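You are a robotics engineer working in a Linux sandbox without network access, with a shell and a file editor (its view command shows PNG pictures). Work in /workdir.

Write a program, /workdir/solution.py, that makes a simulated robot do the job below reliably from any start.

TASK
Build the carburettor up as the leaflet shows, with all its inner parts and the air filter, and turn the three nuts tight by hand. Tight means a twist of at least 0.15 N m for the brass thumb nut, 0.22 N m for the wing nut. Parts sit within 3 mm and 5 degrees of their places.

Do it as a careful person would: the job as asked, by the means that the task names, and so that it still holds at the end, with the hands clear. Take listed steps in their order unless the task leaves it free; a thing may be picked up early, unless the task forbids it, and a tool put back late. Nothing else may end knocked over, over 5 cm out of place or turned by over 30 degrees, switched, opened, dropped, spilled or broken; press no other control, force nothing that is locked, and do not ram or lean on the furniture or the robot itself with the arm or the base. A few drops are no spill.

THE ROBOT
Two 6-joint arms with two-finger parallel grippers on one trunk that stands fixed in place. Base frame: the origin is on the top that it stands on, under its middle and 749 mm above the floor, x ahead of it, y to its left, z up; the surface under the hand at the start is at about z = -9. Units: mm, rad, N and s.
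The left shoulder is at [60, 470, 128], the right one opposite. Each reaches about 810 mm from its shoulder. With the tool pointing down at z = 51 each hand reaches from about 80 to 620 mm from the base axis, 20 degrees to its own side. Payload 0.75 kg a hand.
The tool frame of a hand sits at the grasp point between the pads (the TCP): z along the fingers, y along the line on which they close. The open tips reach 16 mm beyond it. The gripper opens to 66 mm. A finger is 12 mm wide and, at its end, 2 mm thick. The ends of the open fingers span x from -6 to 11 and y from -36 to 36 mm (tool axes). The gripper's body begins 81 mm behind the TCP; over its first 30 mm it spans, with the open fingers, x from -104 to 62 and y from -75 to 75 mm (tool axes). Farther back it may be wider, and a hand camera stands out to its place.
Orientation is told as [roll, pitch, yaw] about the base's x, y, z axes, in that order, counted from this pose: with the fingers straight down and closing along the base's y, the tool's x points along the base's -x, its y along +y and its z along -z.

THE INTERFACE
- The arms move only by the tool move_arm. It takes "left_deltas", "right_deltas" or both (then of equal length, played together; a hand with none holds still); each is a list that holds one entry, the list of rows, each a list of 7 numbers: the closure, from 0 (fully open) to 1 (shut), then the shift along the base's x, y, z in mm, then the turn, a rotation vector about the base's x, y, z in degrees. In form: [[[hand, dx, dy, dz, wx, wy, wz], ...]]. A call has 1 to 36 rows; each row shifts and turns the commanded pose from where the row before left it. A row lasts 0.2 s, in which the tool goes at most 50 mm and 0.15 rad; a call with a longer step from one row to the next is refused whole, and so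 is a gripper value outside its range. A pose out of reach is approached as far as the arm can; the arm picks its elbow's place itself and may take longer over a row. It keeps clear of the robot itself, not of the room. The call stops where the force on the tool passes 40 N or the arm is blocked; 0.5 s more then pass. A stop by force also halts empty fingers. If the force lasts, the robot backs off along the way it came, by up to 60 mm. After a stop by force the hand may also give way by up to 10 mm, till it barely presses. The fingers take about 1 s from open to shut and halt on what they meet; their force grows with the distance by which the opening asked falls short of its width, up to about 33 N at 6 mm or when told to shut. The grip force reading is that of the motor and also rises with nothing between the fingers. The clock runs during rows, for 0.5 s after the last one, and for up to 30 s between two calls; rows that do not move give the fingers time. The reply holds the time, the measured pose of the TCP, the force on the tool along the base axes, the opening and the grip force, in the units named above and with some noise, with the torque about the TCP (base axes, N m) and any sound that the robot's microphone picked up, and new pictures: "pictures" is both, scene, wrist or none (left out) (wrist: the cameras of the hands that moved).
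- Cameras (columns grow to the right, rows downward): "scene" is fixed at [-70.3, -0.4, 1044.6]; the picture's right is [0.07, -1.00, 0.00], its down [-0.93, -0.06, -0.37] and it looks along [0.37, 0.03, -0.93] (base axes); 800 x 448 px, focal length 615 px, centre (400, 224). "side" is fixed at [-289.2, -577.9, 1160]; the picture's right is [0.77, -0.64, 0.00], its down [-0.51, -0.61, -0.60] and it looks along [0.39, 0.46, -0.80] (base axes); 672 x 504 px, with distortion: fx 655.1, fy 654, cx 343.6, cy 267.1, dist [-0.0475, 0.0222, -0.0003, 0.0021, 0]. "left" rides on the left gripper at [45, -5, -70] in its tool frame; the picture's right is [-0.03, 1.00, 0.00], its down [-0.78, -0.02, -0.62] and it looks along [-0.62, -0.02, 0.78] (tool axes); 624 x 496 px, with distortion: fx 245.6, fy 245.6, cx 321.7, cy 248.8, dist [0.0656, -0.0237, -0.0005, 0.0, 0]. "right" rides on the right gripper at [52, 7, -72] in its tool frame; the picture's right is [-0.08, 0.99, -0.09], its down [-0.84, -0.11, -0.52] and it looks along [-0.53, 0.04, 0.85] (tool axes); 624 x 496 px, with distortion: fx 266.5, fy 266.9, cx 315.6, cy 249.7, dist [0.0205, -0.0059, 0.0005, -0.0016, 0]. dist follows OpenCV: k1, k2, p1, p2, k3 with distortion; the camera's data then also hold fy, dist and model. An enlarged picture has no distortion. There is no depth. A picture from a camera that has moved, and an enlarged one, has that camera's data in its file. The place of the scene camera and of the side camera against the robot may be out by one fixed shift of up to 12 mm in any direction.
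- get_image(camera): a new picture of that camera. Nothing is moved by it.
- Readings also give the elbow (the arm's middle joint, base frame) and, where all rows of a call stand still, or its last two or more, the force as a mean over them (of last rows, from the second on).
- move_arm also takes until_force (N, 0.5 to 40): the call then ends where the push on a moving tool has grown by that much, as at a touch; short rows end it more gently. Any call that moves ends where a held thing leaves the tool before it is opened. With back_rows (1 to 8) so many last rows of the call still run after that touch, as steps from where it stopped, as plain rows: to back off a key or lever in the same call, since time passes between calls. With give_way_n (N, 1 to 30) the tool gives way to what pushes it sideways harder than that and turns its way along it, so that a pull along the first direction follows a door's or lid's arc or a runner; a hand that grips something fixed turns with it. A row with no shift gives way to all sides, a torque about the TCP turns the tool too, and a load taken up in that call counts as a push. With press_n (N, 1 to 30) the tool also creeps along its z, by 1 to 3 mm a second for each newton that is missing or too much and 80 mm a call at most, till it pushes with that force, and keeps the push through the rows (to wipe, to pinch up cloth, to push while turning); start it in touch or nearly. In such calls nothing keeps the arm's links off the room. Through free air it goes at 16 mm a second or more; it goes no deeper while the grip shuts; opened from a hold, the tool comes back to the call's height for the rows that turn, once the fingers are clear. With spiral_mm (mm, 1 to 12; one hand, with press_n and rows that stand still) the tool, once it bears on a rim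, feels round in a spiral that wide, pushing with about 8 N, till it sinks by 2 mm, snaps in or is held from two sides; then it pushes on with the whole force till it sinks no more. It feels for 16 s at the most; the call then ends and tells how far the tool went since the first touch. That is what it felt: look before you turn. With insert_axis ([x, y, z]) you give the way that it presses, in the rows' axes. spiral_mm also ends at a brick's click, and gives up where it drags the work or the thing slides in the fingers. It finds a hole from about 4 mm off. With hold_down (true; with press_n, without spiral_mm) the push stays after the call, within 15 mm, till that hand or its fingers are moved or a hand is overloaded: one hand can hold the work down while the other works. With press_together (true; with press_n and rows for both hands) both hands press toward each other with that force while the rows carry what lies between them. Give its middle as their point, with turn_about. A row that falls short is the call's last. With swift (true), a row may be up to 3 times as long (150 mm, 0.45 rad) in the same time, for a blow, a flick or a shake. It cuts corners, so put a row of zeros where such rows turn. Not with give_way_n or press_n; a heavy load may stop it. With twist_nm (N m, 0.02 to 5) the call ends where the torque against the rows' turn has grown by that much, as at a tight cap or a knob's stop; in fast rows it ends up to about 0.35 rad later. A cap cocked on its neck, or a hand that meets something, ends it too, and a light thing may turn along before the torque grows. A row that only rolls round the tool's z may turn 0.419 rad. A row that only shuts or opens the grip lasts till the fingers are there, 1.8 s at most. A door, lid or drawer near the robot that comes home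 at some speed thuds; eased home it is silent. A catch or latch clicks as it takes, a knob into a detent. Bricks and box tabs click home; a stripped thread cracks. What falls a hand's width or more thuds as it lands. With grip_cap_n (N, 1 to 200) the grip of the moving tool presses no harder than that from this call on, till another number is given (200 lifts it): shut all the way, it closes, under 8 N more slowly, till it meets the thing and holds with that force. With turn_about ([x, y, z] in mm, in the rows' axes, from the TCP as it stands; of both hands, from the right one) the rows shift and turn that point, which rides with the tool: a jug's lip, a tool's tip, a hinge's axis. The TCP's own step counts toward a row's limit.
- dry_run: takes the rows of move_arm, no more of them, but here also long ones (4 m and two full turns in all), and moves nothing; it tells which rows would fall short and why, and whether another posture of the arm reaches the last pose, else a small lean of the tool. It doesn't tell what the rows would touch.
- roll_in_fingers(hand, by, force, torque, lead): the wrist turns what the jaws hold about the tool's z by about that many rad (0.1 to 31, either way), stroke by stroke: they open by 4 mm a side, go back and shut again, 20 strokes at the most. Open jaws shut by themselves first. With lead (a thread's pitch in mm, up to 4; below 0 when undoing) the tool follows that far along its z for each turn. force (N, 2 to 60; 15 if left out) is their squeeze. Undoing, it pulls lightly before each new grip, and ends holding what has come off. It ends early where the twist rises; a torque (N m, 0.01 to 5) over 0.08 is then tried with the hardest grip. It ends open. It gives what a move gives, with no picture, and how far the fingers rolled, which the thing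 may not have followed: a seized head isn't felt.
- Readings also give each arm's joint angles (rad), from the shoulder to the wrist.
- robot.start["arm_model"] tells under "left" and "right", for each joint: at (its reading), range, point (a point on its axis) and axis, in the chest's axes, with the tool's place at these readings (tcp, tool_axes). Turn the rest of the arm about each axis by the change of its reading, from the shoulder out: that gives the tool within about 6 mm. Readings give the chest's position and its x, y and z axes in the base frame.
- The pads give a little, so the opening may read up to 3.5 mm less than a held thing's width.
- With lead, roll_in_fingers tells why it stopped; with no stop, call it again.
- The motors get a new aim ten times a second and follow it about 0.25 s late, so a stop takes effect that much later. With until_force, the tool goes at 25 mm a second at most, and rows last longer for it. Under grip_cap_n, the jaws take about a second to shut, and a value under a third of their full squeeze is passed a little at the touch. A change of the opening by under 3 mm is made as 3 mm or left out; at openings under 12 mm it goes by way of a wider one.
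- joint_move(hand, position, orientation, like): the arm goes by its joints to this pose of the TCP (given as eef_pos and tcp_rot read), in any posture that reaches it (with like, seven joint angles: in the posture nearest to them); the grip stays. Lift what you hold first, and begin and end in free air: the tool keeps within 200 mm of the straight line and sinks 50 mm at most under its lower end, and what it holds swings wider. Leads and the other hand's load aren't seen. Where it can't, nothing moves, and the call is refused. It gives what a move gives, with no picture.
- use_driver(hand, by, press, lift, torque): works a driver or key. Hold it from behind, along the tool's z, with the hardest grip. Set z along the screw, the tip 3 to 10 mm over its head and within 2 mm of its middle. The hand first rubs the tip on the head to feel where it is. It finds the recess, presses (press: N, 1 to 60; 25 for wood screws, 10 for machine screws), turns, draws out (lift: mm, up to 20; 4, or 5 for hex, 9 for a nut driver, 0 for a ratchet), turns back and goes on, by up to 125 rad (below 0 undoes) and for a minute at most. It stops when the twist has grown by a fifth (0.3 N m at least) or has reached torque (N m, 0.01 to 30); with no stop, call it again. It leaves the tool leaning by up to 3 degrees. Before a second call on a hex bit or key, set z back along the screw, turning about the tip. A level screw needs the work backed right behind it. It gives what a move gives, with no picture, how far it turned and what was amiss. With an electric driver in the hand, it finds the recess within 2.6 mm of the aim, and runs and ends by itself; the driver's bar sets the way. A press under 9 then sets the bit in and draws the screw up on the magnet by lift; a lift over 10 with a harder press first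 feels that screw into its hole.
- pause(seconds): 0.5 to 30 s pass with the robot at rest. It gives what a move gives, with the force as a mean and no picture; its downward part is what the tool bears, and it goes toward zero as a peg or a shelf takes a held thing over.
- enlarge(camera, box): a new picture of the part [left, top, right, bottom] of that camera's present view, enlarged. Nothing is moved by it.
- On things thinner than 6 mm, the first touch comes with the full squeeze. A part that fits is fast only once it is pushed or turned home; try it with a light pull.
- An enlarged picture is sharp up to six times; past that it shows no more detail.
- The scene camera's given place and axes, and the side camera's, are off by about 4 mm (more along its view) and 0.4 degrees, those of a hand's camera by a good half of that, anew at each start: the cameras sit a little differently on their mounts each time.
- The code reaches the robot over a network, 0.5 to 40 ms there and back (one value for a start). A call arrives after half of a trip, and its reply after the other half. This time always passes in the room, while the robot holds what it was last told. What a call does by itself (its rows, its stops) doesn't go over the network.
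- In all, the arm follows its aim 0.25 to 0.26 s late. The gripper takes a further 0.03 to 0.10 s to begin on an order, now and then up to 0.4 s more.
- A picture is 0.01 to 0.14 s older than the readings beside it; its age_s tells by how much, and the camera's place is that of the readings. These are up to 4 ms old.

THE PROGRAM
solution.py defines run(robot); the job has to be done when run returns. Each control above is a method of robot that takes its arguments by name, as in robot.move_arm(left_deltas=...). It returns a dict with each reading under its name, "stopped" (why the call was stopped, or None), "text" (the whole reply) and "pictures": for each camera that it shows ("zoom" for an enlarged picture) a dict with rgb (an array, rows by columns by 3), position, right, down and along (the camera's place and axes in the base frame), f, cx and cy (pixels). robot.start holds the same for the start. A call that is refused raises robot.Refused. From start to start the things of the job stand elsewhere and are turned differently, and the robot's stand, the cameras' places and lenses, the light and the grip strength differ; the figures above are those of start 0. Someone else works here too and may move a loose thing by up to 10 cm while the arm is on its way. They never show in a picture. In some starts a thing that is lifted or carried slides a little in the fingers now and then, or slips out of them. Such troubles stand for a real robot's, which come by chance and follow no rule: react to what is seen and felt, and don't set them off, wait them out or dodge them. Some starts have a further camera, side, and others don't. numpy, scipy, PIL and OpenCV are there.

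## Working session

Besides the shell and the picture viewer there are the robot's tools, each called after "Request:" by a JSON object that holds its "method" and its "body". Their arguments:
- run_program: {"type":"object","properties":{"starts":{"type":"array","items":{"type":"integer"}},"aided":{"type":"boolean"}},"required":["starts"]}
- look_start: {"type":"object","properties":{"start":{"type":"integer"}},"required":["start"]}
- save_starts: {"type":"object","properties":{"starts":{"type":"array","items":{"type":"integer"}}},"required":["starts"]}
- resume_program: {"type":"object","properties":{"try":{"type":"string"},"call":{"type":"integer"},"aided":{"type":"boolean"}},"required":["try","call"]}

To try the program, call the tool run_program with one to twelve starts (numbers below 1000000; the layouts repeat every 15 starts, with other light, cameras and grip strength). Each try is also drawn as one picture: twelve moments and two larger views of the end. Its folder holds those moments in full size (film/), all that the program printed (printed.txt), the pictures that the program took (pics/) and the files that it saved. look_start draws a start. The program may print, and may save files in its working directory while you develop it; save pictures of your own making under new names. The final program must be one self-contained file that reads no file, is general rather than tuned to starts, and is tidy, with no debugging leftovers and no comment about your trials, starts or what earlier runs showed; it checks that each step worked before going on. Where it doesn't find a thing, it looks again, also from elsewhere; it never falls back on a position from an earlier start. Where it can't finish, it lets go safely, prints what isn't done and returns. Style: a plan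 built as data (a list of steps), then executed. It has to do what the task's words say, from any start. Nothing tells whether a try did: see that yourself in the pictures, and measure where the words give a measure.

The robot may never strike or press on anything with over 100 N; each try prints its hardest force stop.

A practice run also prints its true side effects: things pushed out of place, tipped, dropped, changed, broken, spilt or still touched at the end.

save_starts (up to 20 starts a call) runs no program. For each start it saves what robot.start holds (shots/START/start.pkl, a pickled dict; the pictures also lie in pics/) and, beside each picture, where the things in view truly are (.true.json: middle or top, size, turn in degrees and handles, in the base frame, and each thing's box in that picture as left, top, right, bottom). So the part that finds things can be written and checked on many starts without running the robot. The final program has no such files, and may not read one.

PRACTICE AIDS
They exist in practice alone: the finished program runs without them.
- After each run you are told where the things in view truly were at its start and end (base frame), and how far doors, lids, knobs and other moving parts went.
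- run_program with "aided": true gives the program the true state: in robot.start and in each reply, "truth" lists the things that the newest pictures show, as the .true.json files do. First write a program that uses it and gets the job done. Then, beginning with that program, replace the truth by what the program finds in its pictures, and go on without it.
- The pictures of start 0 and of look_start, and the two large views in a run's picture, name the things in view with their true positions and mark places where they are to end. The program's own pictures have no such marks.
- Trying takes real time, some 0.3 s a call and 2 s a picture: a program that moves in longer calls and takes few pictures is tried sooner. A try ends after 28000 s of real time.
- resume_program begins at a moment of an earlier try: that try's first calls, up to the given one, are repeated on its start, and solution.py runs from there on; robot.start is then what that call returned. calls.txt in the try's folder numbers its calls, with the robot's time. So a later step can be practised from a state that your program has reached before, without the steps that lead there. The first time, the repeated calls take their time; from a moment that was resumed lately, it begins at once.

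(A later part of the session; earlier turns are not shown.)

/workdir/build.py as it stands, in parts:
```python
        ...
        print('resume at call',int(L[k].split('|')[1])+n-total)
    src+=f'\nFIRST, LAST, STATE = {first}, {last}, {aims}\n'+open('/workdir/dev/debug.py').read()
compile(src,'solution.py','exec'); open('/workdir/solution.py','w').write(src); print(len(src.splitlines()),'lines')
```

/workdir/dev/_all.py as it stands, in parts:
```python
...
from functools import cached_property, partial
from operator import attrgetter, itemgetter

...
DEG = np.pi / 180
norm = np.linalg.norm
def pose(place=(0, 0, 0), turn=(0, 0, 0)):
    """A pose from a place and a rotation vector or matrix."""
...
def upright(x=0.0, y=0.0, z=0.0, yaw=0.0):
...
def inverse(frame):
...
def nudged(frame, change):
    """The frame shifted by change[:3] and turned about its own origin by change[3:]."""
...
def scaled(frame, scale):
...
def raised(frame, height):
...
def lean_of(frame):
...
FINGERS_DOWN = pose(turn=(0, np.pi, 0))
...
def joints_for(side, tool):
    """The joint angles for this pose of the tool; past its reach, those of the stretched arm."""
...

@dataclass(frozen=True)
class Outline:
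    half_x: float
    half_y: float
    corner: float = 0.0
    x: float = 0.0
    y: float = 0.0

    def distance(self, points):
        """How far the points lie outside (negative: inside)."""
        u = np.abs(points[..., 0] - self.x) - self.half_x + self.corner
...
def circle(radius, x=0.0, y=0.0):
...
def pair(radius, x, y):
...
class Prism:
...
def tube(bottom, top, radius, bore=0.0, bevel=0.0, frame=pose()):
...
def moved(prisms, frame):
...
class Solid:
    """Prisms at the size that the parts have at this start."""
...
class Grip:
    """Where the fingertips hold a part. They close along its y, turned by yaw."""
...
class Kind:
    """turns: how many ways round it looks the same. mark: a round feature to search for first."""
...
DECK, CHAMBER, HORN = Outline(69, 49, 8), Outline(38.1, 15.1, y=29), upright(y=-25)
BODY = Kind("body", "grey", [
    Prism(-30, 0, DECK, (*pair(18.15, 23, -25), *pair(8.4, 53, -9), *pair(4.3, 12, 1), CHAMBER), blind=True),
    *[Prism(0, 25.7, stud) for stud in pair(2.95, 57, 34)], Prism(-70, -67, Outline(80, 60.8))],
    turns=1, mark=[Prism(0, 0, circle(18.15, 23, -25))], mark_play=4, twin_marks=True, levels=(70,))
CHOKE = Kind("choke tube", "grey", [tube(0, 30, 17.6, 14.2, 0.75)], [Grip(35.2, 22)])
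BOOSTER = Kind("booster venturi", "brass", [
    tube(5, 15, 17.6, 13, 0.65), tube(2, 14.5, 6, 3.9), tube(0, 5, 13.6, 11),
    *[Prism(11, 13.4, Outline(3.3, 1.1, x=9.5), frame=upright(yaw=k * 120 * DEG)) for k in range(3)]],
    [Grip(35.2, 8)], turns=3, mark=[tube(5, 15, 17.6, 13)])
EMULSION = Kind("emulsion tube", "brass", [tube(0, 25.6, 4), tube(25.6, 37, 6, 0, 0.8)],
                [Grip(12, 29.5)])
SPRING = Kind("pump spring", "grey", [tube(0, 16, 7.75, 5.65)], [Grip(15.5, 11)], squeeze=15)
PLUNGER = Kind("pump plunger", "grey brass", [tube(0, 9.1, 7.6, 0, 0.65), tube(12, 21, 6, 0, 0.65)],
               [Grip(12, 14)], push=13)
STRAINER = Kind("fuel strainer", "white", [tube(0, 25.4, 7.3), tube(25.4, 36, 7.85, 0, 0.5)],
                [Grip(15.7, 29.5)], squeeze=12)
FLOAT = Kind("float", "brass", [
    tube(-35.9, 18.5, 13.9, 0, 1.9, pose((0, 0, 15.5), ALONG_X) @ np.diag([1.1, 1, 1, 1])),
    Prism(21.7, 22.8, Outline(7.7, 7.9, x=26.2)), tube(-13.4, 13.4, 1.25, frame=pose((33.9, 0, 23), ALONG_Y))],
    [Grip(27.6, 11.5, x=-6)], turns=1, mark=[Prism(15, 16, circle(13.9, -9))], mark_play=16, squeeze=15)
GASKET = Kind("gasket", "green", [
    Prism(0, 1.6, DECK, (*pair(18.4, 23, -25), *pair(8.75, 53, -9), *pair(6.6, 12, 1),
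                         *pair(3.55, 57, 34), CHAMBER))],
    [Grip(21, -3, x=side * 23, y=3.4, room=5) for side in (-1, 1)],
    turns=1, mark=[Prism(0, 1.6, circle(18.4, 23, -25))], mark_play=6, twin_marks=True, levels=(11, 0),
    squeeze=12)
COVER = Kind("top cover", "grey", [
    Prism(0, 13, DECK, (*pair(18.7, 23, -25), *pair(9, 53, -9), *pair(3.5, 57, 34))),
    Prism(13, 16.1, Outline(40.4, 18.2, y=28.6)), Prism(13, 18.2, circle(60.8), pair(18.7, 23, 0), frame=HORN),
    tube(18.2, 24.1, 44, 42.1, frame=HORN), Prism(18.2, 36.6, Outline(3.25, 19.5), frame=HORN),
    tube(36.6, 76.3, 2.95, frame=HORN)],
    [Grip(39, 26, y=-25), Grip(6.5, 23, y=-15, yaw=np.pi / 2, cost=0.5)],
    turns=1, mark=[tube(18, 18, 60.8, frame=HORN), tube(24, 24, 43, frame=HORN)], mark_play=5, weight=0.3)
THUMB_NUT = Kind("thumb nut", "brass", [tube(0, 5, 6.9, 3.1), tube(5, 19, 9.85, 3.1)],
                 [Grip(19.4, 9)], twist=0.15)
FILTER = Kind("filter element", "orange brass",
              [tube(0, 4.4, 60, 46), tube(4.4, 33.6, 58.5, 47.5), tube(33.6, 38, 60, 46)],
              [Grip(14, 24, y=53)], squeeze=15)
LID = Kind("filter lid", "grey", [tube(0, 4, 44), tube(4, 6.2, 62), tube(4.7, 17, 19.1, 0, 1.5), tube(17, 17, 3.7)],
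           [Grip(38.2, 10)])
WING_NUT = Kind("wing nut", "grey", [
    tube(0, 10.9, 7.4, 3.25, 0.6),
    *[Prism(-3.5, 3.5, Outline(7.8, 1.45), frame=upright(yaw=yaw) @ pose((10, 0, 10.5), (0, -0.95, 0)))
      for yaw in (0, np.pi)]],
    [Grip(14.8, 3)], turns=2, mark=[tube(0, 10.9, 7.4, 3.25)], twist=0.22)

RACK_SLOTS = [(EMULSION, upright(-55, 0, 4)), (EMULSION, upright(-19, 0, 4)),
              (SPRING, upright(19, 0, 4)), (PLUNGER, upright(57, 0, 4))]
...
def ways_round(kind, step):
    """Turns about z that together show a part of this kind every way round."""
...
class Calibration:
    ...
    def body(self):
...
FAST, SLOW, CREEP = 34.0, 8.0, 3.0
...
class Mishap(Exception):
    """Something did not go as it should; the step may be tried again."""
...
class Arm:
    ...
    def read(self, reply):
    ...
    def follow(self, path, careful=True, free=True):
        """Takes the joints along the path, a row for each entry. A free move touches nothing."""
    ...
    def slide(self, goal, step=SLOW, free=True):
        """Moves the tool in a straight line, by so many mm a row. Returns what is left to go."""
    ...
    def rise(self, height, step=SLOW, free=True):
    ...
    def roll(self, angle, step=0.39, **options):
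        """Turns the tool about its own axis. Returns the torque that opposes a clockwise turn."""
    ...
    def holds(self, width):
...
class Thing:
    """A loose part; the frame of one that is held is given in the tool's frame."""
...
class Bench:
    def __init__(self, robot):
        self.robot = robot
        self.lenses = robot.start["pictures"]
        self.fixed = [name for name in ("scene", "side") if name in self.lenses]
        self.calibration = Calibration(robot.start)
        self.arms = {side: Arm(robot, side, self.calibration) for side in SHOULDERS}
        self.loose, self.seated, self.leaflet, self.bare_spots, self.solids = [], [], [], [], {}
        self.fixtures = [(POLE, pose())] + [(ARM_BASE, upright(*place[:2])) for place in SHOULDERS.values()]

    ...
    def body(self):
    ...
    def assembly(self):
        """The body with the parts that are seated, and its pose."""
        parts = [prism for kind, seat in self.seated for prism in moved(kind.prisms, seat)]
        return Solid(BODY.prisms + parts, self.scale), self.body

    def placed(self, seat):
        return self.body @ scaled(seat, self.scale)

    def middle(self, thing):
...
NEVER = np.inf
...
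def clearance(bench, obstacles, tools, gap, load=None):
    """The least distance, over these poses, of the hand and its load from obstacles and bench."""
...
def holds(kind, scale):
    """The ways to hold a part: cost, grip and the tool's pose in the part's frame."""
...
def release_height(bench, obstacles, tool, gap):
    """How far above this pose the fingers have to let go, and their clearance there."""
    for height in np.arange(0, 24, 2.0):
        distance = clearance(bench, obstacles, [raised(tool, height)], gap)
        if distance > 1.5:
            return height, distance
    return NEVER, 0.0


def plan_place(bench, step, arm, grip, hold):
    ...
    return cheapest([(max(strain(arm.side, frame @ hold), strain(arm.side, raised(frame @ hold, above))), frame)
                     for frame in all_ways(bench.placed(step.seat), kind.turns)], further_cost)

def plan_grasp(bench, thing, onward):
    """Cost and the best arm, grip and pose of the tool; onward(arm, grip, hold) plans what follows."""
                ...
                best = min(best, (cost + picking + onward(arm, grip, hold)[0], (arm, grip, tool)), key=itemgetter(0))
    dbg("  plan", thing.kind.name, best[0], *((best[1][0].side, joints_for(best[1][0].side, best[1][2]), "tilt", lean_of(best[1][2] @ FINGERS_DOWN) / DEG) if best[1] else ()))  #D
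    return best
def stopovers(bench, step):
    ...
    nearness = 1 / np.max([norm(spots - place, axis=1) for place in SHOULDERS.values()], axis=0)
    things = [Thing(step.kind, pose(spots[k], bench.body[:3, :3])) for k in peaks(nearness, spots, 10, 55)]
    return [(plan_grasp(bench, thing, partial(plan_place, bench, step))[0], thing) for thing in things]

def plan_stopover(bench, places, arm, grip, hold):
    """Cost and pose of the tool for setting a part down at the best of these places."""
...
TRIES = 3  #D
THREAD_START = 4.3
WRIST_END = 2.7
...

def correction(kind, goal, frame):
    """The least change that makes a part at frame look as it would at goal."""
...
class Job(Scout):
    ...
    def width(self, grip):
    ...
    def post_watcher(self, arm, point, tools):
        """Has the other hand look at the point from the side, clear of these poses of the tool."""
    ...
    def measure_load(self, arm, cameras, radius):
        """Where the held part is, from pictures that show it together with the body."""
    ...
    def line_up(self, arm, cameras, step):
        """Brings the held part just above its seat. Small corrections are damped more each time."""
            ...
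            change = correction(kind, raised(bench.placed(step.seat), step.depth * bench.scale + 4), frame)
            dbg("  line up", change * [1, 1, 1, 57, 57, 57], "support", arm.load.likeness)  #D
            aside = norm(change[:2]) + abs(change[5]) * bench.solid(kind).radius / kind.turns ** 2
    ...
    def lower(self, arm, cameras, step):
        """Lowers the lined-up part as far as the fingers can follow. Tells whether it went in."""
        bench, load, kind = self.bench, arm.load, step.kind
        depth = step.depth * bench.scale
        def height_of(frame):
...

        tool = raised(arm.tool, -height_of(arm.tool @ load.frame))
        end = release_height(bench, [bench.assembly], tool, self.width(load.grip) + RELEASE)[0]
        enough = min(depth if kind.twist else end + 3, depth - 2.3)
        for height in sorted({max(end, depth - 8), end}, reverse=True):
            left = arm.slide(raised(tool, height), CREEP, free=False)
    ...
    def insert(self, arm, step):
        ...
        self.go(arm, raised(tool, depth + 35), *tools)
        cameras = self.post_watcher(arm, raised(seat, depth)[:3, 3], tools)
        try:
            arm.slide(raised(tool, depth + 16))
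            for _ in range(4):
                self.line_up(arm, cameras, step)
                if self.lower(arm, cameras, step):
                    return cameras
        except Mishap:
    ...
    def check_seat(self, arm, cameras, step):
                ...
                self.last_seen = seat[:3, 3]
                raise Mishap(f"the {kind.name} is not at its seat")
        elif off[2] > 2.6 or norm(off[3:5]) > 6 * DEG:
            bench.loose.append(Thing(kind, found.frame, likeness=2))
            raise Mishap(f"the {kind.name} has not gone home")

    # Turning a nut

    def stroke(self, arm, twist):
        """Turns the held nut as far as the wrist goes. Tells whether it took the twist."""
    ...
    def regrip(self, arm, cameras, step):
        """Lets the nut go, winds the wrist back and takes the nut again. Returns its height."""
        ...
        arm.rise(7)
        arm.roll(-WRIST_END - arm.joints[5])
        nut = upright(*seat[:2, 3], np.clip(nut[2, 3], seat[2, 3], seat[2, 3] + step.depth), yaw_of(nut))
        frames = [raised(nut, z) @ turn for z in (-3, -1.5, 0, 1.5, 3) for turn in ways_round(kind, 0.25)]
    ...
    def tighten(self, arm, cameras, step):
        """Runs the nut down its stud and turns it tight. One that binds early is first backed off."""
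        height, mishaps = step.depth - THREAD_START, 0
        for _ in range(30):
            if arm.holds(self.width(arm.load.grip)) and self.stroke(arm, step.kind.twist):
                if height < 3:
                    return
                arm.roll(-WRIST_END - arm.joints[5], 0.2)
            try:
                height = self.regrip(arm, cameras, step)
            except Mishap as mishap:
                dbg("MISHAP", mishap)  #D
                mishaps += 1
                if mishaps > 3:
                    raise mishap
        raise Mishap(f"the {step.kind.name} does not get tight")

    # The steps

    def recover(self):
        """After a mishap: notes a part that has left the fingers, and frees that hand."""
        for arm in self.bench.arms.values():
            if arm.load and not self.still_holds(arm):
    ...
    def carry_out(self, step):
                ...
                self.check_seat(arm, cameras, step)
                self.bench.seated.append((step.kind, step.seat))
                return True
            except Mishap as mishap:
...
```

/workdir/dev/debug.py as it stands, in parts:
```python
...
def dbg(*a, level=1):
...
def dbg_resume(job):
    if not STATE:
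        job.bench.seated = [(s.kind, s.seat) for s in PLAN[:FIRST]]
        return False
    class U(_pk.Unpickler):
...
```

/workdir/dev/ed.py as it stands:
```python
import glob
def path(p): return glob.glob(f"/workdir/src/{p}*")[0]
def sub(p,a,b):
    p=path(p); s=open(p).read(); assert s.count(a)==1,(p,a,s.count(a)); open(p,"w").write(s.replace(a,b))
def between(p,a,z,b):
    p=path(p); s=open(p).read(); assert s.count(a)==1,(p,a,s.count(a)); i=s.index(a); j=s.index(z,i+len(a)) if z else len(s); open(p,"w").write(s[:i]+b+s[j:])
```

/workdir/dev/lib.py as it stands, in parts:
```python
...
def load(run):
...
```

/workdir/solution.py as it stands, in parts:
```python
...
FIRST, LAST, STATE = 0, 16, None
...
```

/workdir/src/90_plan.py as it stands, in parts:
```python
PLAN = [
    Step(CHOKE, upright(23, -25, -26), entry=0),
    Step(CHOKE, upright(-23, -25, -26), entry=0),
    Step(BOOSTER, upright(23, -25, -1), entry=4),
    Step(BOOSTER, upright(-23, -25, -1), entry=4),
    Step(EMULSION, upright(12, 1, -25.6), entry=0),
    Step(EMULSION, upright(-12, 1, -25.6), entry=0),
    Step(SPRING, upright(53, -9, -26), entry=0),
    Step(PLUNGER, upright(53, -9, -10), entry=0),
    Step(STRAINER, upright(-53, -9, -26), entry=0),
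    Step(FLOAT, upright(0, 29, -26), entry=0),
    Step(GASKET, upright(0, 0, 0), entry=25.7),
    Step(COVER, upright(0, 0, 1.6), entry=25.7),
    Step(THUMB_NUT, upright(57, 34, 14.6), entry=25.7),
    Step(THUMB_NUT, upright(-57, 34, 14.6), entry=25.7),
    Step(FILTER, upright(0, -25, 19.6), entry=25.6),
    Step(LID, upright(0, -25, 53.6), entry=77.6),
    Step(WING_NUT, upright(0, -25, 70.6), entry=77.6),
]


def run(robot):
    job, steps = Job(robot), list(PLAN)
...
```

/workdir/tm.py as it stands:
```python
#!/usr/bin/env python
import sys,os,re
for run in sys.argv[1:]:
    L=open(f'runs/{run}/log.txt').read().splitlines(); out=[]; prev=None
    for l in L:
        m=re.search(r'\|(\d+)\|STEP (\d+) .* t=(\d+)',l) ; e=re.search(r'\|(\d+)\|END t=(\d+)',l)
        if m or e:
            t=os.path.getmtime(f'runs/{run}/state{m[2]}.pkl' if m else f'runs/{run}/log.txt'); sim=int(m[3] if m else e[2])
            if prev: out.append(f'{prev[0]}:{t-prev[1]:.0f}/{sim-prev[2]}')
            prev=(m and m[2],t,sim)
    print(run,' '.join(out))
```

```bash
cd /workdir && PYTHONPATH=dev python - <<'E'
from ed import *
between('25','COVER = Kind(','RACK_SLOTS =','''COVER = Kind("top cover", "grey", [
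    Prism(0, 11.9, DECK, (*pair(18.8, 23, -25), *pair(9, 53, -9), *pair(3.5, 57, 34))),
    Prism(11.9, 15, Outline(40.4, 18.2, y=28.6)), Prism(11.9, 17, circle(60.8), pair(18.8, 23, 0), frame=HORN),
    tube(17, 22, 44, 42.3, frame=HORN), Prism(17, 35, Outline(3, 19.5), frame=HORN),
    tube(34, 76.2, 2.95, 0, 1, HORN)],
    [Grip(39, 25, y=-25), Grip(6, 23, y=-15, yaw=np.pi / 2, cost=0.5)],
    turns=1, mark=[tube(17, 17, 60.8, frame=HORN), tube(22, 22, 43, frame=HORN)], mark_play=5, weight=0.3)
THUMB_NUT = Kind("thumb nut", "brass", [tube(0, 5.4, 6.8, 3.3), tube(5.4, 18.3, 9.85, 3.3)],
                 [Grip(19.4, 9)], twist=0.15)
FILTER = Kind("filter element", "orange brass",
              [tube(0, 3.3, 59.5, 45.5), tube(3.3, 33.7, 59.4, 47.4), tube(33.7, 38, 59.5, 45.5)],
              [Grip(14, 24, y=52.5)], squeeze=15)
LID = Kind("filter lid", "grey",
           [tube(0, 5, 44), tube(5, 6.2, 62), tube(6.2, 16.9, 18.9, 0, 1.5), tube(16.9, 16.9, 3.8)], [Grip(37.4, 9.5)])
WING_NUT = Kind("wing nut", "grey", [
    tube(0, 9.9, 7.4, 3.35, 0.6),
    *[Prism(-3.5, 3.5, Outline(6.1, 1.45), frame=upright(yaw=yaw) @ pose((10.4, 0, 10), (0, -0.95, 0)))
      for yaw in (0, np.pi)]],
    [Grip(14.8, 3.5)], turns=2, mark=[tube(0, 9.9, 7.4, 3.35)], twist=0.22)

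''')
sub('25','[Grip(27.6, 11.5, x=-6)]','[Grip(27.4, 12, x=-3)]')
between('90','PLAN = [','def run','''PLAN = [
    Step(CHOKE, on=BODY, seat=upright(23, -25, -26), depth=26),
    Step(CHOKE, on=BODY, seat=upright(-23, -25, -26), depth=26),
    Step(BOOSTER, on=BODY, seat=upright(23, -25, -1), depth=5),
    Step(BOOSTER, on=BODY, seat=upright(-23, -25, -1), depth=5),
    Step(EMULSION, on=BODY, seat=upright(12, 1, -26), depth=26),
    Step(EMULSION, on=BODY, seat=upright(-12, 1, -26), depth=26),
    Step(SPRING, on=BODY, seat=upright(53, -9, -26), depth=26),
    Step(PLUNGER, on=BODY, seat=upright(53, -9, -10), depth=10),
    Step(STRAINER, on=BODY, seat=upright(-53, -9, -26), depth=26),
    Step(FLOAT, on=BODY, seat=upright(0, 29, -26), depth=26),
    Step(GASKET, on=BODY, seat=upright(0, 0, 0), depth=25.7),
    Step(COVER, on=BODY, seat=upright(0, 0, 1.6), depth=24.1),
    Step(THUMB_NUT, on=BODY, seat=upright(57, 34, 13.5), depth=12.2),
    Step(THUMB_NUT, on=BODY, seat=upright(-57, 34, 13.5), depth=12.2),
    Step(FILTER, on=COVER, seat=upright(0, -25, 17), depth=5),
    Step(LID, on=COVER, seat=upright(0, -25, 50.5), depth=25.7),
    Step(WING_NUT, on=COVER, seat=upright(0, -25, 67.3), depth=8.9),
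]


''')
between('80','@dataclass\nclass Step','def correction','''@dataclass
class Step:
    """A part, its seat on another part, and how deep it goes in from where it begins to enter."""
    kind: Kind
    on: Kind
    seat: np.ndarray
    depth: float


''')
sub('60',"self.loose, self.seated, self.leaflet, self.bare_spots, self.solids = [], [], [], [], {}","self.loose, self.seated = [], [(BODY, pose())]\n        self.leaflet, self.bare_spots, self.solids = [], [], {}")
sub('60',"""        parts = [prism for kind, seat in self.seated for prism in moved(kind.prisms, seat)]
        return Solid(BODY.prisms + parts, self.scale), self.body

    def placed(self, seat):
        return self.body @ scaled(seat, self.scale)
""","""        prisms = [prism for kind, frame in self.seated for prism in moved(kind.prisms, frame)]
        return Solid(prisms, self.scale), self.body

    def seat(self, step):
        return self.body @ scaled(dict(self.seated)[step.on] @ step.seat, self.scale)
""")
import re
for f in ('70','80'):
    s=open(path(f)).read().replace('placed(step.seat)','seat(step)'); open(path(f),'w').write(s)
sub('80',"""                raise Mishap(f"the {kind.name} is not at its seat")
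        elif off[2] > 2.6 or norm(off[3:5]) > 6 * DEG:
            bench.loose.append(Thing(kind, found.frame, likeness=2))
            raise Mishap(f"the {kind.name} has not gone home")
""","""                raise Mishap(f"the {kind.name} is not at its seat")
            off[:] = 0
        elif off[2] > 2.6 or norm(off[3:5]) > 6 * DEG:
            bench.loose.append(Thing(kind, found.frame, likeness=2))
            raise Mishap(f"the {kind.name} has not gone home")
        frame = inverse(bench.body) @ nudged(bench.seat(step), off * (1, 1, 0, 0, 0, 1))
        bench.seated.append((kind, scaled(frame, 1 / bench.scale)))
""")
sub('80',"                self.bench.seated.append((step.kind, step.seat))\n","")
sub('70',"""    for height in np.arange(0, 24, 2.0):
        distance = clearance(bench, obstacles, [raised(tool, height)], gap)
        if distance > 1.5:
            return height, distance
    return NEVER, 0.0
""","""    for height in np.arange(0, 22, 1.5):
        distance = clearance(bench, obstacles, [raised(tool, height)], gap)
        if distance > 0.8:
            break
    return height, distance
""")
between('70','    things = [Thing(step.kind, pose(spots[k]','def plan_stopover','''    things = (Thing(step.kind, pose(spots[k], bench.body[:3, :3]) @ way)
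              for k in peaks(nearness, spots, 40, 45) for way in ways_round(step.kind, np.pi / 2))
    places = ((plan_grasp(bench, thing, partial(plan_place, bench, step))[0], thing) for thing in things)
    return list(islice((place for place in places if place[0] < NEVER), 10))


''')
sub('10',"from operator","from itertools import islice\nfrom operator")
sub('70','''    dbg("  plan", thing.kind.name, best[0], *((best[1][0].side, joints_for(best[1][0].side, best[1][2]), "tilt", lean_of(best[1][2] @ FINGERS_DOWN) / DEG) if best[1] else ()))  #D''','''    if thing in bench.loose: dbg("  plan", thing.kind.name, best[0], *((best[1][0].side, joints_for(best[1][0].side, best[1][2]), "tilt", lean_of(best[1][2] @ FINGERS_DOWN) / DEG) if best[1] else ()))  #D''')
# nuts
sub('80',"""            dbg("  line up",""","""            change[5] *= not kind.twist
            dbg("  line up",""")
sub('80',"""        enough = min(depth if kind.twist else end + 3, depth - 2.3)
""","""        enough = min(end + 3, depth - 2.3)
""")
sub('80',"""        cameras = self.post_watcher(arm, raised(seat, depth)[:3, 3], tools)
        try:
            arm.slide(raised(tool, depth + 16))
            for _ in range(4):
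                self.line_up(arm, cameras, step)
                if self.lower(arm, cameras, step):
""","""        cameras = self.post_watcher(arm, raised(seat, depth)[:3, 3], tools)
        try:
            arm.slide(raised(tool, depth + 16))
            for _ in range(4):
                if (self.start_nut if step.kind.twist else self.lower)(arm, cameras, step):
""")
sub('80','''        """Lowers the lined-up part as far as the fingers can follow. Tells whether it went in."""
''','''        """Lowers the part into its seat as far as the fingers can follow. Tells whether it went in."""
''')
sub('80',"""
        tool = raised(arm.tool, -height_of(""","""
        self.line_up(arm, cameras, step)
        tool = raised(arm.tool, -height_of(""")
sub('80','''    def stroke(self''','''    def start_nut(self, arm, cameras, step):
        """Sets the nut on its stud and gives it a first turn. A light pull tells whether it took."""
        top = self.bench.seat(step)[2, 3] + step.depth * self.bench.scale
        arm.roll(-WRIST_END - arm.joints[5])
        self.line_up(arm, cameras, step)
        left = arm.rise(top - THREAD_START - 3 - (arm.tool @ arm.load.frame)[2, 3], CREEP, free=False)
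        dbg("  on the stud", left[:3], self.measure_load(arm, cameras, 3)[2, 3] - top)  #D
        self.stroke(arm, step.kind.twist)
        dbg("  turned", self.measure_load(arm, cameras, 3)[2, 3] - top)  #D
        left = arm.rise(5, CREEP, free=False)
        height = self.measure_load(arm, cameras, 4)[2, 3] - top
        dbg("  pulled", left[:3], height, arm.load.likeness)  #D
        if height > -2:
            arm.rise(5, CREEP, free=False)
        return height <= -2

    def stroke(self''')
sub('80',"""        arm.roll(-WRIST_END - arm.joints[5])
        nut =""","""        arm.roll((WRIST_END + arm.joints[5]) % (2 * np.pi / kind.turns) - WRIST_END - arm.joints[5])
        nut =""")
sub('80',"THREAD_START = 4.3","THREAD_START = 4.0")
sub('80',"""            if arm.holds(self.width(arm.load.grip)) and self.stroke(arm, step.kind.twist):
                if height < 3:
                    return
                arm.roll(-WRIST_END - arm.joints[5], 0.2)
            try:
                height = self.regrip(arm, cameras, step)
            except Mishap as mishap:
                dbg("MISHAP", mishap)  #D
                mishaps += 1
                if mishaps > 3:
                    raise mishap
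""","""            try:
                height = self.regrip(arm, cameras, step)
            except Mishap as mishap:
                dbg("MISHAP", mishap)  #D
                mishaps += 1
                if mishaps > 3:
                    raise mishap
                continue
            if self.stroke(arm, step.kind.twist):
                if height < 3:
                    return
                arm.roll(-WRIST_END - arm.joints[5], 0.2)
""")
sub('80',"        height, mishaps = step.depth - THREAD_START, 0\n","        mishaps = 0\n")
s=open('dev/debug.py').read()
s=s.replace("        job.bench.seated = [(s.kind, s.seat) for s in PLAN[:FIRST]]\n","")
open('dev/debug.py','w').write(s)
E
./build.py
```

```text
2155 lines
```

Request:
{"method": "run_program", "body": {"starts": [107,109,110,111]}}

```text
start 107: the program ran to its end; ended at 2051 s after 1237 calls; force stops 0; side effects: none; picture: runs/023_start107/film.png
truly, at the start (base frame, mm): brass emulsion tube middle [220.0, 359.0, 14.0], turned -100.0 degrees; brass emulsion tube middle [214.0, 325.0, 14.0], turned -100.0 degrees; pump spring middle [207.0, 289.0, 4.0], turned -100.0 degrees; pump plunger middle [200.0, 253.0, 7.0], turned -100.0 degrees; fuel strainer middle [221.0, 472.0, 10.0], turned -136.0 degrees; grey choke tube middle [254.0, 222.0, 7.0], turned -98.0 degrees; grey choke tube middle [286.0, 272.0, 7.0], turned -90.0 degrees; booster venturi middle [310.0, 343.0, 0.0], turned -85.0 degrees; booster venturi middle [308.0, 435.0, 0.0], turned -104.0 degrees; brass float middle [383.0, 182.0, 8.0], turned -88.0 degrees; green gasket middle [163.0, -77.0, 4.0], turned -100.0 degrees; top cover middle [82.0, -254.0, 29.0], turned -91.0 degrees; filter element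 middle [411.0, 329.0, 11.0], turned -96.0 degrees; filter lid middle [337.0, -78.0, 1.0], turned -118.0 degrees; brass thumb nut middle [211.0, -233.0, 2.0], turned -85.0 degrees; brass thumb nut middle [394.0, -224.0, 2.0], turned -80.0 degrees
truly, at the end (base frame, mm): brass emulsion tube middle [229.0, 111.0, 55.0], turned -114.0 degrees; brass emulsion tube middle [225.0, 88.0, 55.0], turned -56.0 degrees; pump spring middle [208.0, 51.0, 45.0], turned -114.0 degrees; pump plunger middle [208.0, 51.0, 62.0], turned -127.0 degrees; fuel strainer middle [227.0, 152.0, 54.0], turned 47.0 degrees; grey choke tube middle [198.0, 83.0, 51.0], turned -123.0 degrees; grey choke tube middle [206.0, 126.0, 51.0], turned -115.0 degrees; booster venturi middle [206.0, 126.0, 68.0], turned -100.0 degrees; booster venturi middle [198.0, 83.0, 68.0], turned 140.0 degrees; brass float middle [254.0, 94.0, 52.0], turned -100.0 degrees; green gasket middle [226.0, 100.0, 63.0], turned -101.0 degrees; top cover middle [209.0, 103.0, 100.0], turned -101.0 degrees; filter element middle [203.0, 104.0, 98.0], turned -148.0 degrees; filter lid middle [203.0, 103.0, 121.0], turned -126.0 degrees; brass thumb nut middle [268.0, 148.0, 84.0], turned 36.0 degrees; brass thumb nut middle [248.0, 40.0, 84.0], turned 20.0 degrees
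Trouble: the booster venturi is not where it was.
Trouble: the pump plunger has not gone home.
The carburettor is built up.

start 109: the program ran to its end; ended at 1309 s after 892 calls; force stops 0; side effects: none; picture: runs/023_start109/film.png
truly, at the start (base frame, mm): brass emulsion tube middle [245.0, 323.0, 21.0], turned -95.0 degrees; brass emulsion tube middle [242.0, 289.0, 21.0], turned -95.0 degrees; pump spring middle [239.0, 252.0, 11.0], turned -95.0 degrees; pump plunger middle [237.0, 216.0, 13.0], turned -95.0 degrees; fuel strainer middle [146.0, 337.0, 16.0], turned -116.0 degrees; grey choke tube middle [298.0, 217.0, 14.0], turned -82.0 degrees; grey choke tube middle [172.0, 246.0, 14.0], turned -132.0 degrees; booster venturi middle [306.0, 342.0, 6.0], turned -81.0 degrees; booster venturi middle [419.0, 412.0, 6.0], turned -89.0 degrees; brass float middle [376.0, 162.0, 14.0], turned -79.0 degrees; green gasket middle [140.0, -95.0, 6.0], turned -102.0 degrees; top cover middle [212.0, -324.0, 36.0], turned -91.0 degrees; filter element middle [418.0, 310.0, 17.0], turned -90.0 degrees; filter lid middle [418.0, -15.0, 7.0], turned -106.0 degrees; brass thumb nut middle [318.0, -151.0, 8.0], turned -134.0 degrees; brass thumb nut middle [457.0, -186.0, 8.0], turned -79.0 degrees
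truly, at the end (base frame, mm): brass emulsion tube middle [279.0, 78.0, 61.0], turned 119.0 degrees; brass emulsion tube middle [277.0, 55.0, 61.0], turned -33.0 degrees; pump spring middle [265.0, 16.0, 51.0], turned -81.0 degrees; pump plunger middle [265.0, 15.0, 70.0], turned -93.0 degrees; fuel strainer middle [273.0, 117.0, 61.0], turned -147.0 degrees; grey choke tube middle [252.0, 46.0, 58.0], turned -104.0 degrees; grey choke tube middle [255.0, 90.0, 58.0], turned -114.0 degrees; booster venturi middle [255.0, 90.0, 74.0], turned -94.0 degrees; booster venturi middle [252.0, 46.0, 74.0], turned -94.0 degrees; brass float middle [304.0, 63.0, 58.0], turned -94.0 degrees; green gasket middle [278.0, 67.0, 69.0], turned -95.0 degrees; top cover middle [260.0, 67.0, 106.0], turned -95.0 degrees; filter element middle [418.0, 310.0, 17.0], turned -90.0 degrees; filter lid middle [418.0, -15.0, 7.0], turned -106.0 degrees; brass thumb nut middle [305.0, 9.0, 90.0], turned -17.0 degrees; brass thumb nut middle [431.0, -199.0, 8.0], turned -48.0 degrees
Trouble: the left arm was stopped: stopped in row 7 (left hand): the held thing left the tool; the commanded pose is now the measured one.
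Trouble: the right arm was stopped: stopped in row 6 (right hand): the held thing left the tool; the commanded pose is now the measured one.
Trouble: the thumb nut is nowhere to be seen.
Trouble: the thumb nut is nowhere to be seen.
Not done: thumb nut, filter element, filter lid, wing nut.

start 110: the program ran to its end; ended at 1167 s after 703 calls; force stops 0; side effects: none; picture: runs/023_start110/film.png
truly, at the start (base frame, mm): brass emulsion tube middle [257.0, 306.0, 20.0], turned -97.0 degrees; brass emulsion tube middle [253.0, 273.0, 20.0], turned -97.0 degrees; pump spring middle [249.0, 237.0, 10.0], turned -97.0 degrees; pump plunger middle [244.0, 202.0, 12.0], turned -97.0 degrees; fuel strainer middle [148.0, 377.0, 15.0], turned -124.0 degrees; grey choke tube middle [379.0, 66.0, 13.0], turned -69.0 degrees; grey choke tube middle [301.0, 188.0, 13.0], turned -82.0 degrees; booster venturi middle [310.0, 328.0, 6.0], turned -97.0 degrees; booster venturi middle [190.0, 352.0, 6.0], turned -100.0 degrees; brass float middle [402.0, 159.0, 13.0], turned -76.0 degrees; green gasket middle [227.0, -131.0, 10.0], turned -99.0 degrees; top cover middle [199.0, -334.0, 34.0], turned -80.0 degrees; filter element middle [411.0, 278.0, 16.0], turned -97.0 degrees; filter lid middle [370.0, -124.0, 6.0], turned -99.0 degrees; brass thumb nut middle [418.0, -222.0, 7.0], turned -83.0 degrees; brass thumb nut middle [337.0, -317.0, 7.0], turned -117.0 degrees
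truly, at the end (base frame, mm): brass emulsion tube middle [280.0, 60.0, 59.0], turned -86.0 degrees; brass emulsion tube middle [278.0, 38.0, 59.0], turned -38.0 degrees; pump spring middle [263.0, 1.0, 49.0], turned -110.0 degrees; pump plunger middle [264.0, 1.0, 67.0], turned -151.0 degrees; fuel strainer middle [275.0, 100.0, 58.0], turned 168.0 degrees; grey choke tube middle [258.0, 73.0, 56.0], turned -49.0 degrees; grey choke tube middle [252.0, 31.0, 56.0], turned -112.0 degrees; booster venturi middle [252.0, 31.0, 72.0], turned -97.0 degrees; booster venturi middle [258.0, 73.0, 72.0], turned 143.0 degrees; brass float middle [305.0, 45.0, 56.0], turned -97.0 degrees; green gasket middle [277.0, 49.0, 81.0], turned -96.0 degrees; top cover middle [199.0, -334.0, 34.0], turned -80.0 degrees; filter element middle [411.0, 278.0, 16.0], turned -97.0 degrees; filter lid middle [370.0, -124.0, 6.0], turned -99.0 degrees; brass thumb nut middle [418.0, -222.0, 7.0], turned -83.0 degrees; brass thumb nut middle [337.0, -317.0, 7.0], turned -117.0 degrees
Trouble: the booster venturi is not where it was.
Trouble: the pump plunger has not gone home.
Trouble: the right arm was stopped: stopped in row 11 (right hand): the held thing left the tool; the commanded pose is now the measured one.
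Trouble: the gasket is nowhere to be seen.
Trouble: the gasket is nowhere to be seen.
Not done: gasket, top cover, thumb nut, thumb nut, filter element, filter lid, wing nut.

start 111: the program ran to its end; ended at 1660 s after 1009 calls; force stops 0; side effects: none; picture: runs/023_start111/film.png
truly, at the start (base frame, mm): brass emulsion tube middle [246.0, 312.0, 13.0], turned -94.0 degrees; brass emulsion tube middle [244.0, 279.0, 13.0], turned -94.0 degrees; pump spring middle [242.0, 243.0, 4.0], turned -94.0 degrees; pump plunger middle [239.0, 208.0, 6.0], turned -94.0 degrees; fuel strainer middle [203.0, 340.0, 9.0], turned -106.0 degrees; grey choke tube middle [297.0, 194.0, 6.0], turned -110.0 degrees; grey choke tube middle [424.0, 127.0, 6.0], turned -106.0 degrees; booster venturi middle [308.0, 328.0, -1.0], turned -69.0 degrees; booster venturi middle [341.0, 393.0, -1.0], turned -84.0 degrees; brass float middle [367.0, 202.0, 7.0], turned -102.0 degrees; green gasket middle [241.0, -125.0, 4.0], turned -94.0 degrees; top cover middle [182.0, -286.0, 28.0], turned -86.0 degrees; filter element middle [449.0, 338.0, 10.0], turned -123.0 degrees; filter lid middle [388.0, -100.0, 0.0], turned -90.0 degrees; brass thumb nut middle [296.0, -262.0, 1.0], turned -86.0 degrees; brass thumb nut middle [328.0, -331.0, 1.0], turned -110.0 degrees
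truly, at the end (base frame, mm): brass emulsion tube middle [284.0, 69.0, 53.0], turned -86.0 degrees; brass emulsion tube middle [283.0, 46.0, 53.0], turned -23.0 degrees; pump spring middle [271.0, 9.0, 43.0], turned -141.0 degrees; pump plunger middle [271.0, 8.0, 60.0], turned -112.0 degrees; fuel strainer middle [277.0, 108.0, 52.0], turned -155.0 degrees; grey choke tube middle [261.0, 80.0, 49.0], turned -131.0 degrees; grey choke tube middle [258.0, 37.0, 49.0], turned -125.0 degrees; booster venturi middle [258.0, 37.0, 66.0], turned -94.0 degrees; booster venturi middle [261.0, 80.0, 66.0], turned 146.0 degrees; brass float middle [308.0, 54.0, 50.0], turned -94.0 degrees; green gasket middle [282.0, 57.0, 60.0], turned -94.0 degrees; top cover middle [266.0, 58.0, 97.0], turned -94.0 degrees; filter element middle [260.0, 58.0, 95.0], turned -170.0 degrees; filter lid middle [260.0, 59.0, 117.0], turned -63.0 degrees; brass thumb nut middle [311.0, 2.0, 81.0], turned -25.0 degrees; brass thumb nut middle [318.0, 109.0, 81.0], turned 16.0 degrees
Trouble: the filter element is not where it was.
Trouble: the fingers missed the wing nut.
Trouble: the fingers missed the wing nut.
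Trouble: the left arm has no free way.
Not done: wing nut.
```

```bash
cd /workdir; ./tm.py 023_start107 023_start111; for r in 023_start109 023_start110; do echo == $r; W=170 ./lg $r 2 | grep -v -E "body|follow" | grep -B9 -A7 "MISHAP.*left the tool" | grep -v TEXT; done
```

```text
023_start107 0:43/66 1:41/53 2:70/87 3:88/106 4:57/70 5:41/51 6:57/69 7:124/140 8:61/73 9:98/103 10:65/55 11:108/108 12:245/219 13:326/268 14:114/88 15:141/105 16:1851/318
023_start111 0:64/94 1:35/45 2:33/41 3:52/62 4:42/49 5:63/77 6:39/46 7:69/72 8:56/70 9:73/82 10:73/63 11:101/83 12:259/230 13:316/287 14:137/113 15:77/86 16:43/84
== 023_start109
129|  plan booster venturi 0.15 left [-0.16 0.2 0.46 -0. 0.9 0.35] tilt 0.78
129|  travel left [413.89 412.01 79.12] spare 1.69 rows 14
131|  pic 63 inspect booster venturi 0.69 [ 3.1 3.35 -4.39 0.8 1.21 0.78]
133|  settled 1 [0.7 0.65 0.5 ]
134|  pic 64 inspect booster venturi 0.72 [ 0.01 -0.65 -0.48 -0.18 0.16 0.12]
138|  settled 2 [ 0.17 -0.01 -0.14]
138|  at grip left [-0.16 0.08 0.13]
139|  shut 32.60 of 33.69
140|MISHAP the left arm was stopped: stopped in row 7 (left hand): the held thing left the tool; the commanded pose is now the measured one
141|  lost at [413.93 416.21 20.17] 0.00
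145|  travel left [364.35 423.75 181.28] spare 18.27 rows 5
147|  pic 65 search [(0.6)]
147|  travel left [398.71 421. 101.26] spare 31.09 rows 5
149|  pic 66 confirm booster venturi 0.74 [414.51 417.18 -2.36]
149|  plan booster venturi 0.14 left [-0.15 0.24 0.42 -0. 0.93 0.35] tilt 1.08
149|  travel left [417.95 415.53 74.93] spare 15.45 rows 5
--
649|  plan thumb nut 0.76 right [ 0.64 0.47 0.04 -0.03 0.89 0.14] tilt 10.32
649|  travel right [ 452.4 -182.79 82.56] spare 1.22 rows 12
651|  pic 353 inspect thumb nut 0.69 [ 6.58 2.56 -0.17 0.48 -0.19 0.54]
655|  settled 3 [-0.21 -1.56 0.02]
656|  pic 354 inspect thumb nut 0.74 [ 0.48 0.26 -1.22 -0.32 -0.38 -1.39]
660|  settled 2 [ 0.08 -0.05 -0.19]
660|  at grip right [-0.01 -0.09 0.21]
661|  shut 16.80 of 18.57
662|MISHAP the right arm was stopped: stopped in row 6 (right hand): the held thing left the tool; the commanded pose is now the measured one
663|  lost at [ 461.96 -179.38 23.34] 0.00
667|  travel right [ 421.32 -208.76 183.37] spare 10.08 rows 5
669|  pic 355 search [(0.34)]
669|  travel right [ 424.24 -194.58 102.21] spare 23.25 rows 5
671|  pic 356 confirm thumb nut 0.36 [ 435.38 -193.73 1.45]
671|  travel right [ 474.62 -227.91 183.37] spare 6.33 rows 12
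673|  pic 357 search [(0.45)]
== 023_start110
552|  travel right [ 225.06 -155.03 77.18] spare 24.57 rows 7
554|  pic 308 inspect gasket 0.91 [-1.87 -2.55 -0.96 -0.15 0.49 -0.36]
556|  settled 1 [-0.13 1.32 1.34]
557|  pic 309 inspect gasket 0.88 [ 0. 0.2 -0.13 0. -0.04 -0.01]
561|  settled 2 [ 0.33 -0.48 -0.36]
561|  at grip right [ 0.45 -0.27 0.33]
562|  shut 19.40 of 19.66
563|  travel right [277.63 22.93 140.71] spare 10.50 rows 10
564|MISHAP the right arm was stopped: stopped in row 11 (right hand): the held thing left the tool; the commanded pose is now the measured one
565|  lost at [277.31 45.84 129.28] 0.00
569|  travel right [ 300. -640. 290.] spare 10.18 rows 26
570|  travel left [254.44 90.48 182.06] spare 10.01 rows 22
572|  pic 310 search []
572|  travel left [227.42 40.7 182.06] spare 10.75 rows 12
574|  pic 311 search []
574|  travel left [300. 660. 290.] spare 10.01 rows 24
```

```bash
cd /workdir && W=150 ./lg 023_start111 2 16 16 | grep -v -E "body|follow" | head -40; W=150 ./lg 023_start110 1 7 7 | head -22;  W=150 ./lg 023_start107 1 7 7 | head -18; W=150 ./lg 023_start107 1 12 16 | grep -E "STEP|stud|turned|pulled|twist|seat" | cut -d'|' -f2 | cut -c1-70 | tr '\n' ';'
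```

```text
958|STEP 16 wing nut t=1576 cpu=221
958|  travel left [204.55 385.52 95.61] spare 9.64 rows 11
960|  pic 516 confirm wing nut 0.78 [196.73 393.85 -6.81]
960|  plan wing nut 2.86 left [-0.51 -0.36 1.17 0. 0.76 1.11] tilt 0.21
960|  travel left [196.66 393.85 72.1 ] spare 1.36 rows 11
962|  pic 517 inspect wing nut 0.84 [-0.34 -0.17 0.05 -0.52 -0.38 -0.44]
968|  settled 5 [ -1.5 1.69 -28.54]
969|  pic 518 inspect wing nut 0.84 [ 0.07 -0.5 -0.27 -0.3 0.1 0.06]
976|  settled 5 [ 3.68 -2.42 -59.2 ]
976|  at grip left [-3.84 1.86 59.36]
977|  shut 0.00 of 13.85
977|MISHAP the fingers missed the wing nut
978|  lost at [196.49 394.06 -7.52] 0.00
982|  travel left [152.67 418.44 175.61] spare 2.82 rows 9
984|  pic 519 search [(0.61), (0.3), (0.27), (0.26)]
984|  travel left [206.73 388.19 96.13] spare 23.20 rows 6
986|  pic 520 confirm wing nut 0.76 [195.89 394.19 -6.87]
986|  plan wing nut 2.87 left [-0.51 -0.37 1.18 0. 0.76 1.11] tilt 0.13
986|  travel left [195.85 394.21 72.04] spare 1.00 rows 11
988|  pic 521 inspect wing nut 0.83 [ 0.55 -0.46 0.31 -0.26 -0.26 -0.73]
994|  settled 5 [ 9.95 11.28 -42.35]
995|  pic 522 inspect wing nut 0.86 [ 0.06 0.11 0.01 -0.21 0.15 1.56]
1002|  settled 5 [ -96.77 -27.47 -395.92]
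1002|  at grip left [-136.31 -112.87 369.34]
1003|  shut 0.00 of 13.85
1003|MISHAP the fingers missed the wing nut
1004|  lost at [197.77 395.44 -6.28] 0.00
1008|  travel right [ 300. -640. 290.] spare 4.71 rows 27
1009|  travel left [153.66 419.31 175.61] spare -inf rows 0
1009|MISHAP the left arm has no free way
1009|  travel left [300. 660. 290.] spare -inf rows 0
1009|RESULT 1 left
1009|END t=1660 cpu=223
353|STEP 7 pump plunger t=531 cpu=78
353|  plan pump plunger 0.78 left [-0.96 0.1 0.57 -0.02 0.86 -0.02] tilt 2.49
355|  pic 196 inspect pump plunger 0.88 [ 4.39 -0.28 -1.99 1.93 0.11 2.57]
358|  pic 197 inspect pump plunger 0.95 [ 0.18 0.13 -0.7 0.26 0.08 0.19]
365|  shut 9.70 of 11.22
370|  line up [ 1.44 0.35 -13.59 -0.57 0.57 0. ] support 0.72
376|  line up [ 0.64 -0.11 -0.42 0.13 -0.28 0. ] support 0.77
383|  line up [-0.43 -0.37 1.45 0.1 0.18 0. ] support 0.75
388|  line up [-0.64 -0.04 0.05 -0.02 0.2 0. ] support 0.77
389|  down to 1.35 left [-0.11 0.59 -5.1 0.22 0.13 0.07]
391|  height 7.46 enough 3.00 0.72
392|    TEXT stopped in row 12 (left hand): it sank and bears again, or is held from two sides; the commanded pose is now the measured one ['the left 
392|  pressed 13 {'spiral_mm': 1.5} [265.26 -10.59 85.2 ]
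395|  height after press -1.25 0.51
401|  pic 224 seat 0.76 [ 0.16 -0.02 2.4 7.63 1.07 0. ]
406|  pressed 18 {} [265.23 -10.24 94.98]
411|  pic 228 seat 0.71 [-0.23 0.25 1.08 5.84 3.09 0. ]
411|MISHAP the pump plunger has not gone home
411|  plan pump plunger 1.46 right [ 1.12 0.53 -0.29 0.1 1.27 -0.86] tilt 6.64
414|  pic 230 inspect pump plunger 0.74 [-0.37 -0.12 -0.24 0.72 0.24 -2.66]
417|  pic 231 inspect pump plunger 0.75 [ 0.02 0.16 -0.12 0.23 0.19 2.05]
421|  shut 9.70 of 11.22
381|STEP 7 pump plunger t=574 cpu=78
381|  plan pump plunger 0.63 left [-0.99 -0.09 0.82 -0.02 0.81 -0. ] tilt 1.45
383|  pic 204 inspect pump plunger 0.90 [ 2.24 -0.58 -2.34 1.24 -0.34 1.81]
386|  pic 205 inspect pump plunger 0.93 [ 0.27 0.51 -0.19 0.27 -0.07 0.3 ]
390|  shut 9.90 of 11.54
395|  line up [ -0.48 1.73 -11.71 2.15 1.21 0. ] support 0.74
398|  line up [-0.2 0.2 -0.3 0.25 -0.14 0. ] support 0.77
399|  down to 1.62 left [ 0.24 -0.06 -4.67 0.03 0.26 -0.03]
401|  height 7.52 enough 3.00 0.76
402|    TEXT stopped in row 12 (left hand): it sank and bears again, or is held from two sides; the commanded pose is now the measured one ['the left 
402|  pressed 13 {'spiral_mm': 1.5} [210.53 46.93 79.96]
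405|  height after press -2.08 0.65
411|  pic 224 seat 0.73 [ 0.14 -0.37 0.83 -6.92 -1.66 0. ]
411|MISHAP the pump plunger has not gone home
411|  plan pump plunger 1.43 left [-1.22 0.29 0.1 -0.02 1.05 0.02] tilt 7.16
413|  pic 226 inspect pump plunger 0.77 [-0.18 -0.06 0.64 -0.07 -0.17 3.81]
416|  pic 227 inspect pump plunger 0.80 [ 0.39 0.37 -0.24 -0.25 -0.05 -0.73]
424|  shut 10.10 of 11.54
STEP 12 thumb nut t=1053 cpu=129;  on the stud [ 0.1 -0.39 -2.21] -5.21;  turned -5.61;  pulled [-0.09 0.8 1.39] -5.53 0.65;  pic 408 seat 0.68 [-0.07 -0.03 5.84 -0.66 -0.3 0. ];  pic 412 seat 0.71 [-0.08 -0.05 5.04 -0.61 -0.51 0. ];  pic 416 seat 0.70 [-0.13 -0.04 4.16 -0.39 -0.28 0. ];  pic 420 seat 0.71 [-0.13 0.01 3.38 -0.21 0.03 0. ];  pic 424 seat 0.69 [-0.15 0.01 2.53 -0.13 0.02 0. ];  pic 428 seat 0.75 [-0.03 -0.09 1.61 -0.57 -0.48 0. ];  pic 432 seat 0.71 [-0.1 -0.01 0.78 -0.35 -0.35 0. ];    twist 0.240 -1.02 [0. 0. 0.] 17.00;    twist 0.260 -0.97 [ 0.2 0.01 -0. ] 17.00;  pic 436 seat 0.65 [ 0.12 -0.76 0.63 0.59 -0.39 0. ];STEP 13 thumb nut t=1272 cpu=153;  on the stud [ 0.39 0.37 -1.96] -5.22;  turned -6.28;  pulled [0.42 0.1 3.37] -6.24 0.69;  pic 464 seat 0.61 [ 0.06 -0.46 5.97 -0.39 -1.72 0. ];  pic 468 seat 0.67 [ 0.28 -0.03 4.95 1.08 -1.17 0. ];  pic 472 seat 0.68 [ 0.15 -0.12 4.17 1.03 -0.88 0. ];  pic 476 seat 0.68 [ 0.09 -0.18 3.42 0.47 -1.42 0. ];  pic 480 seat 0.71 [ 0.22 0.01 2.5 1.32 -0.57 0. ];  pic 484 seat 0.62 [ 0.19 -0.29 1.86 0.35 -1.61 0. ];  pic 488 seat 0.69 [ 0.25 -0.15 0.94 1.12 -0.89 0. ];    twist 0.202 -0.24 [-0.11 0.19 0.01] 17.90;    twist 0.202 -0.18 [-0.31 0.49 0.11] 18.10;    twist 0.202 -0.12 [-0.22 0.4 0.1 ] 18.20;    twist 0.202 -0.05 [-0.12 0.48 0.12] 18.20;    twist 0.202 0.01 [-0.12 0.59 0.01] 18.10;    twist 0.202 0.08 [-0.02 0.79 0.01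] 17.80;    twist 0.202 0.14 [-0.03 0.99 -0.1 ] 17.40;    twist 0.202 0.20 [ 0.07 0.97 -0.08] 17.10;    twist 0.202 0.26 [ 0.07 0.97 -0.08] 17.00;    twist 0.202 0.30 [ 0.07 0.99 -0.1 ] 17.00;    twist 0.202 0.37 [ 0.07 0.97 -0.09] 17.00;    twist 0.340 0.42 [ 0.07 0.98 -0.09] 17.10;  pic 492 seat 0.70 [ 0.3 0.01 0.57 0.93 -0.97 0. ];STEP 14 filter element t=1540 cpu=194;  pic 522 seat 0.74 [-0.12 1.27 0.02 0.22 0.39 0. ];STEP 15 filter lid t=1628 cpu=208;  pic 555 seat 0.53 [-0.63 0.4 1.37 -0.69 0.13 0. ];STEP 16 wing nut t=1733 cpu=230;  on the stud [ 0.74 0.24 -4.7 ] -3.23;  turned -3.01;  pulled [0.2 0.1 4.99] -2.90 0.43;  pic 581 seat 0.61 [-0.91 1.3 4.62 0.33 1.51 79.15];  pic 585 seat 0.65 [-0.85 1.38 4.16 0.45 -0.83 60.61];  pic 589 seat 0.64 [-0.93 1.46 3.66 1.36 -1.09 55.44];  pic 593 seat 0.65 [-0.95 1.38 3.15 1.62 -0.18 60.87];  pic 597 seat 0.67 [-0.88 1.38 2.75 1.12 -0.5 58.96];  pic 601 seat 0.65 [-0.92 1.4 2.27 1.29 -0.32 59.72];  pic 605 seat 0.66 [-0.91 1.38 1.77 1.12 -0.32 59.45];  pic 609 seat 0.68 [-0.9 1.35 1.27 1.1 -0.58 61.33];  pic 613 seat 0.66 [-0.93 1.38 0.85 1.4 -0.46 59.95];  pic 617 seat 0.65 [-0.96 1.42 0.38 1.31 -0.67 60.41];  pic 621 seat 0.67 [-0.95 1.45 -0.1 1.57 -0.53 58.42];    twist 0.171 1.86 [0.1 0.1 0. ] 12.60;    twist 0.191 1.92 [0.2 0.19 0.01] 12.60;    twist 0.200 1.98 [0.3 0.28 0.03] 12.60;    twist 0.200 2.04 [0.3 0.37 0.13] 12.60;    twist 0.200 2.10 [0.2 0.47 0.14] 13.00;    twist 0.200 2.15 [-0.1 0.56 0.05] 13.00;    twist 0.230 2.21 [-0.1 0.67 0.04] 13.10;    twist 0.230 2.27 [-0.2 0.86 0.05] 13.10;    twist 0.252 2.33 [-0.2 0.96 0.05] 13.30;    twist 0.373 2.39 [-0.09 1.06 -0.06] 13.40;  pic 625 seat 0.68 [ -0.54 1.26 -0.34 0.91 0.77 -69.42];
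```

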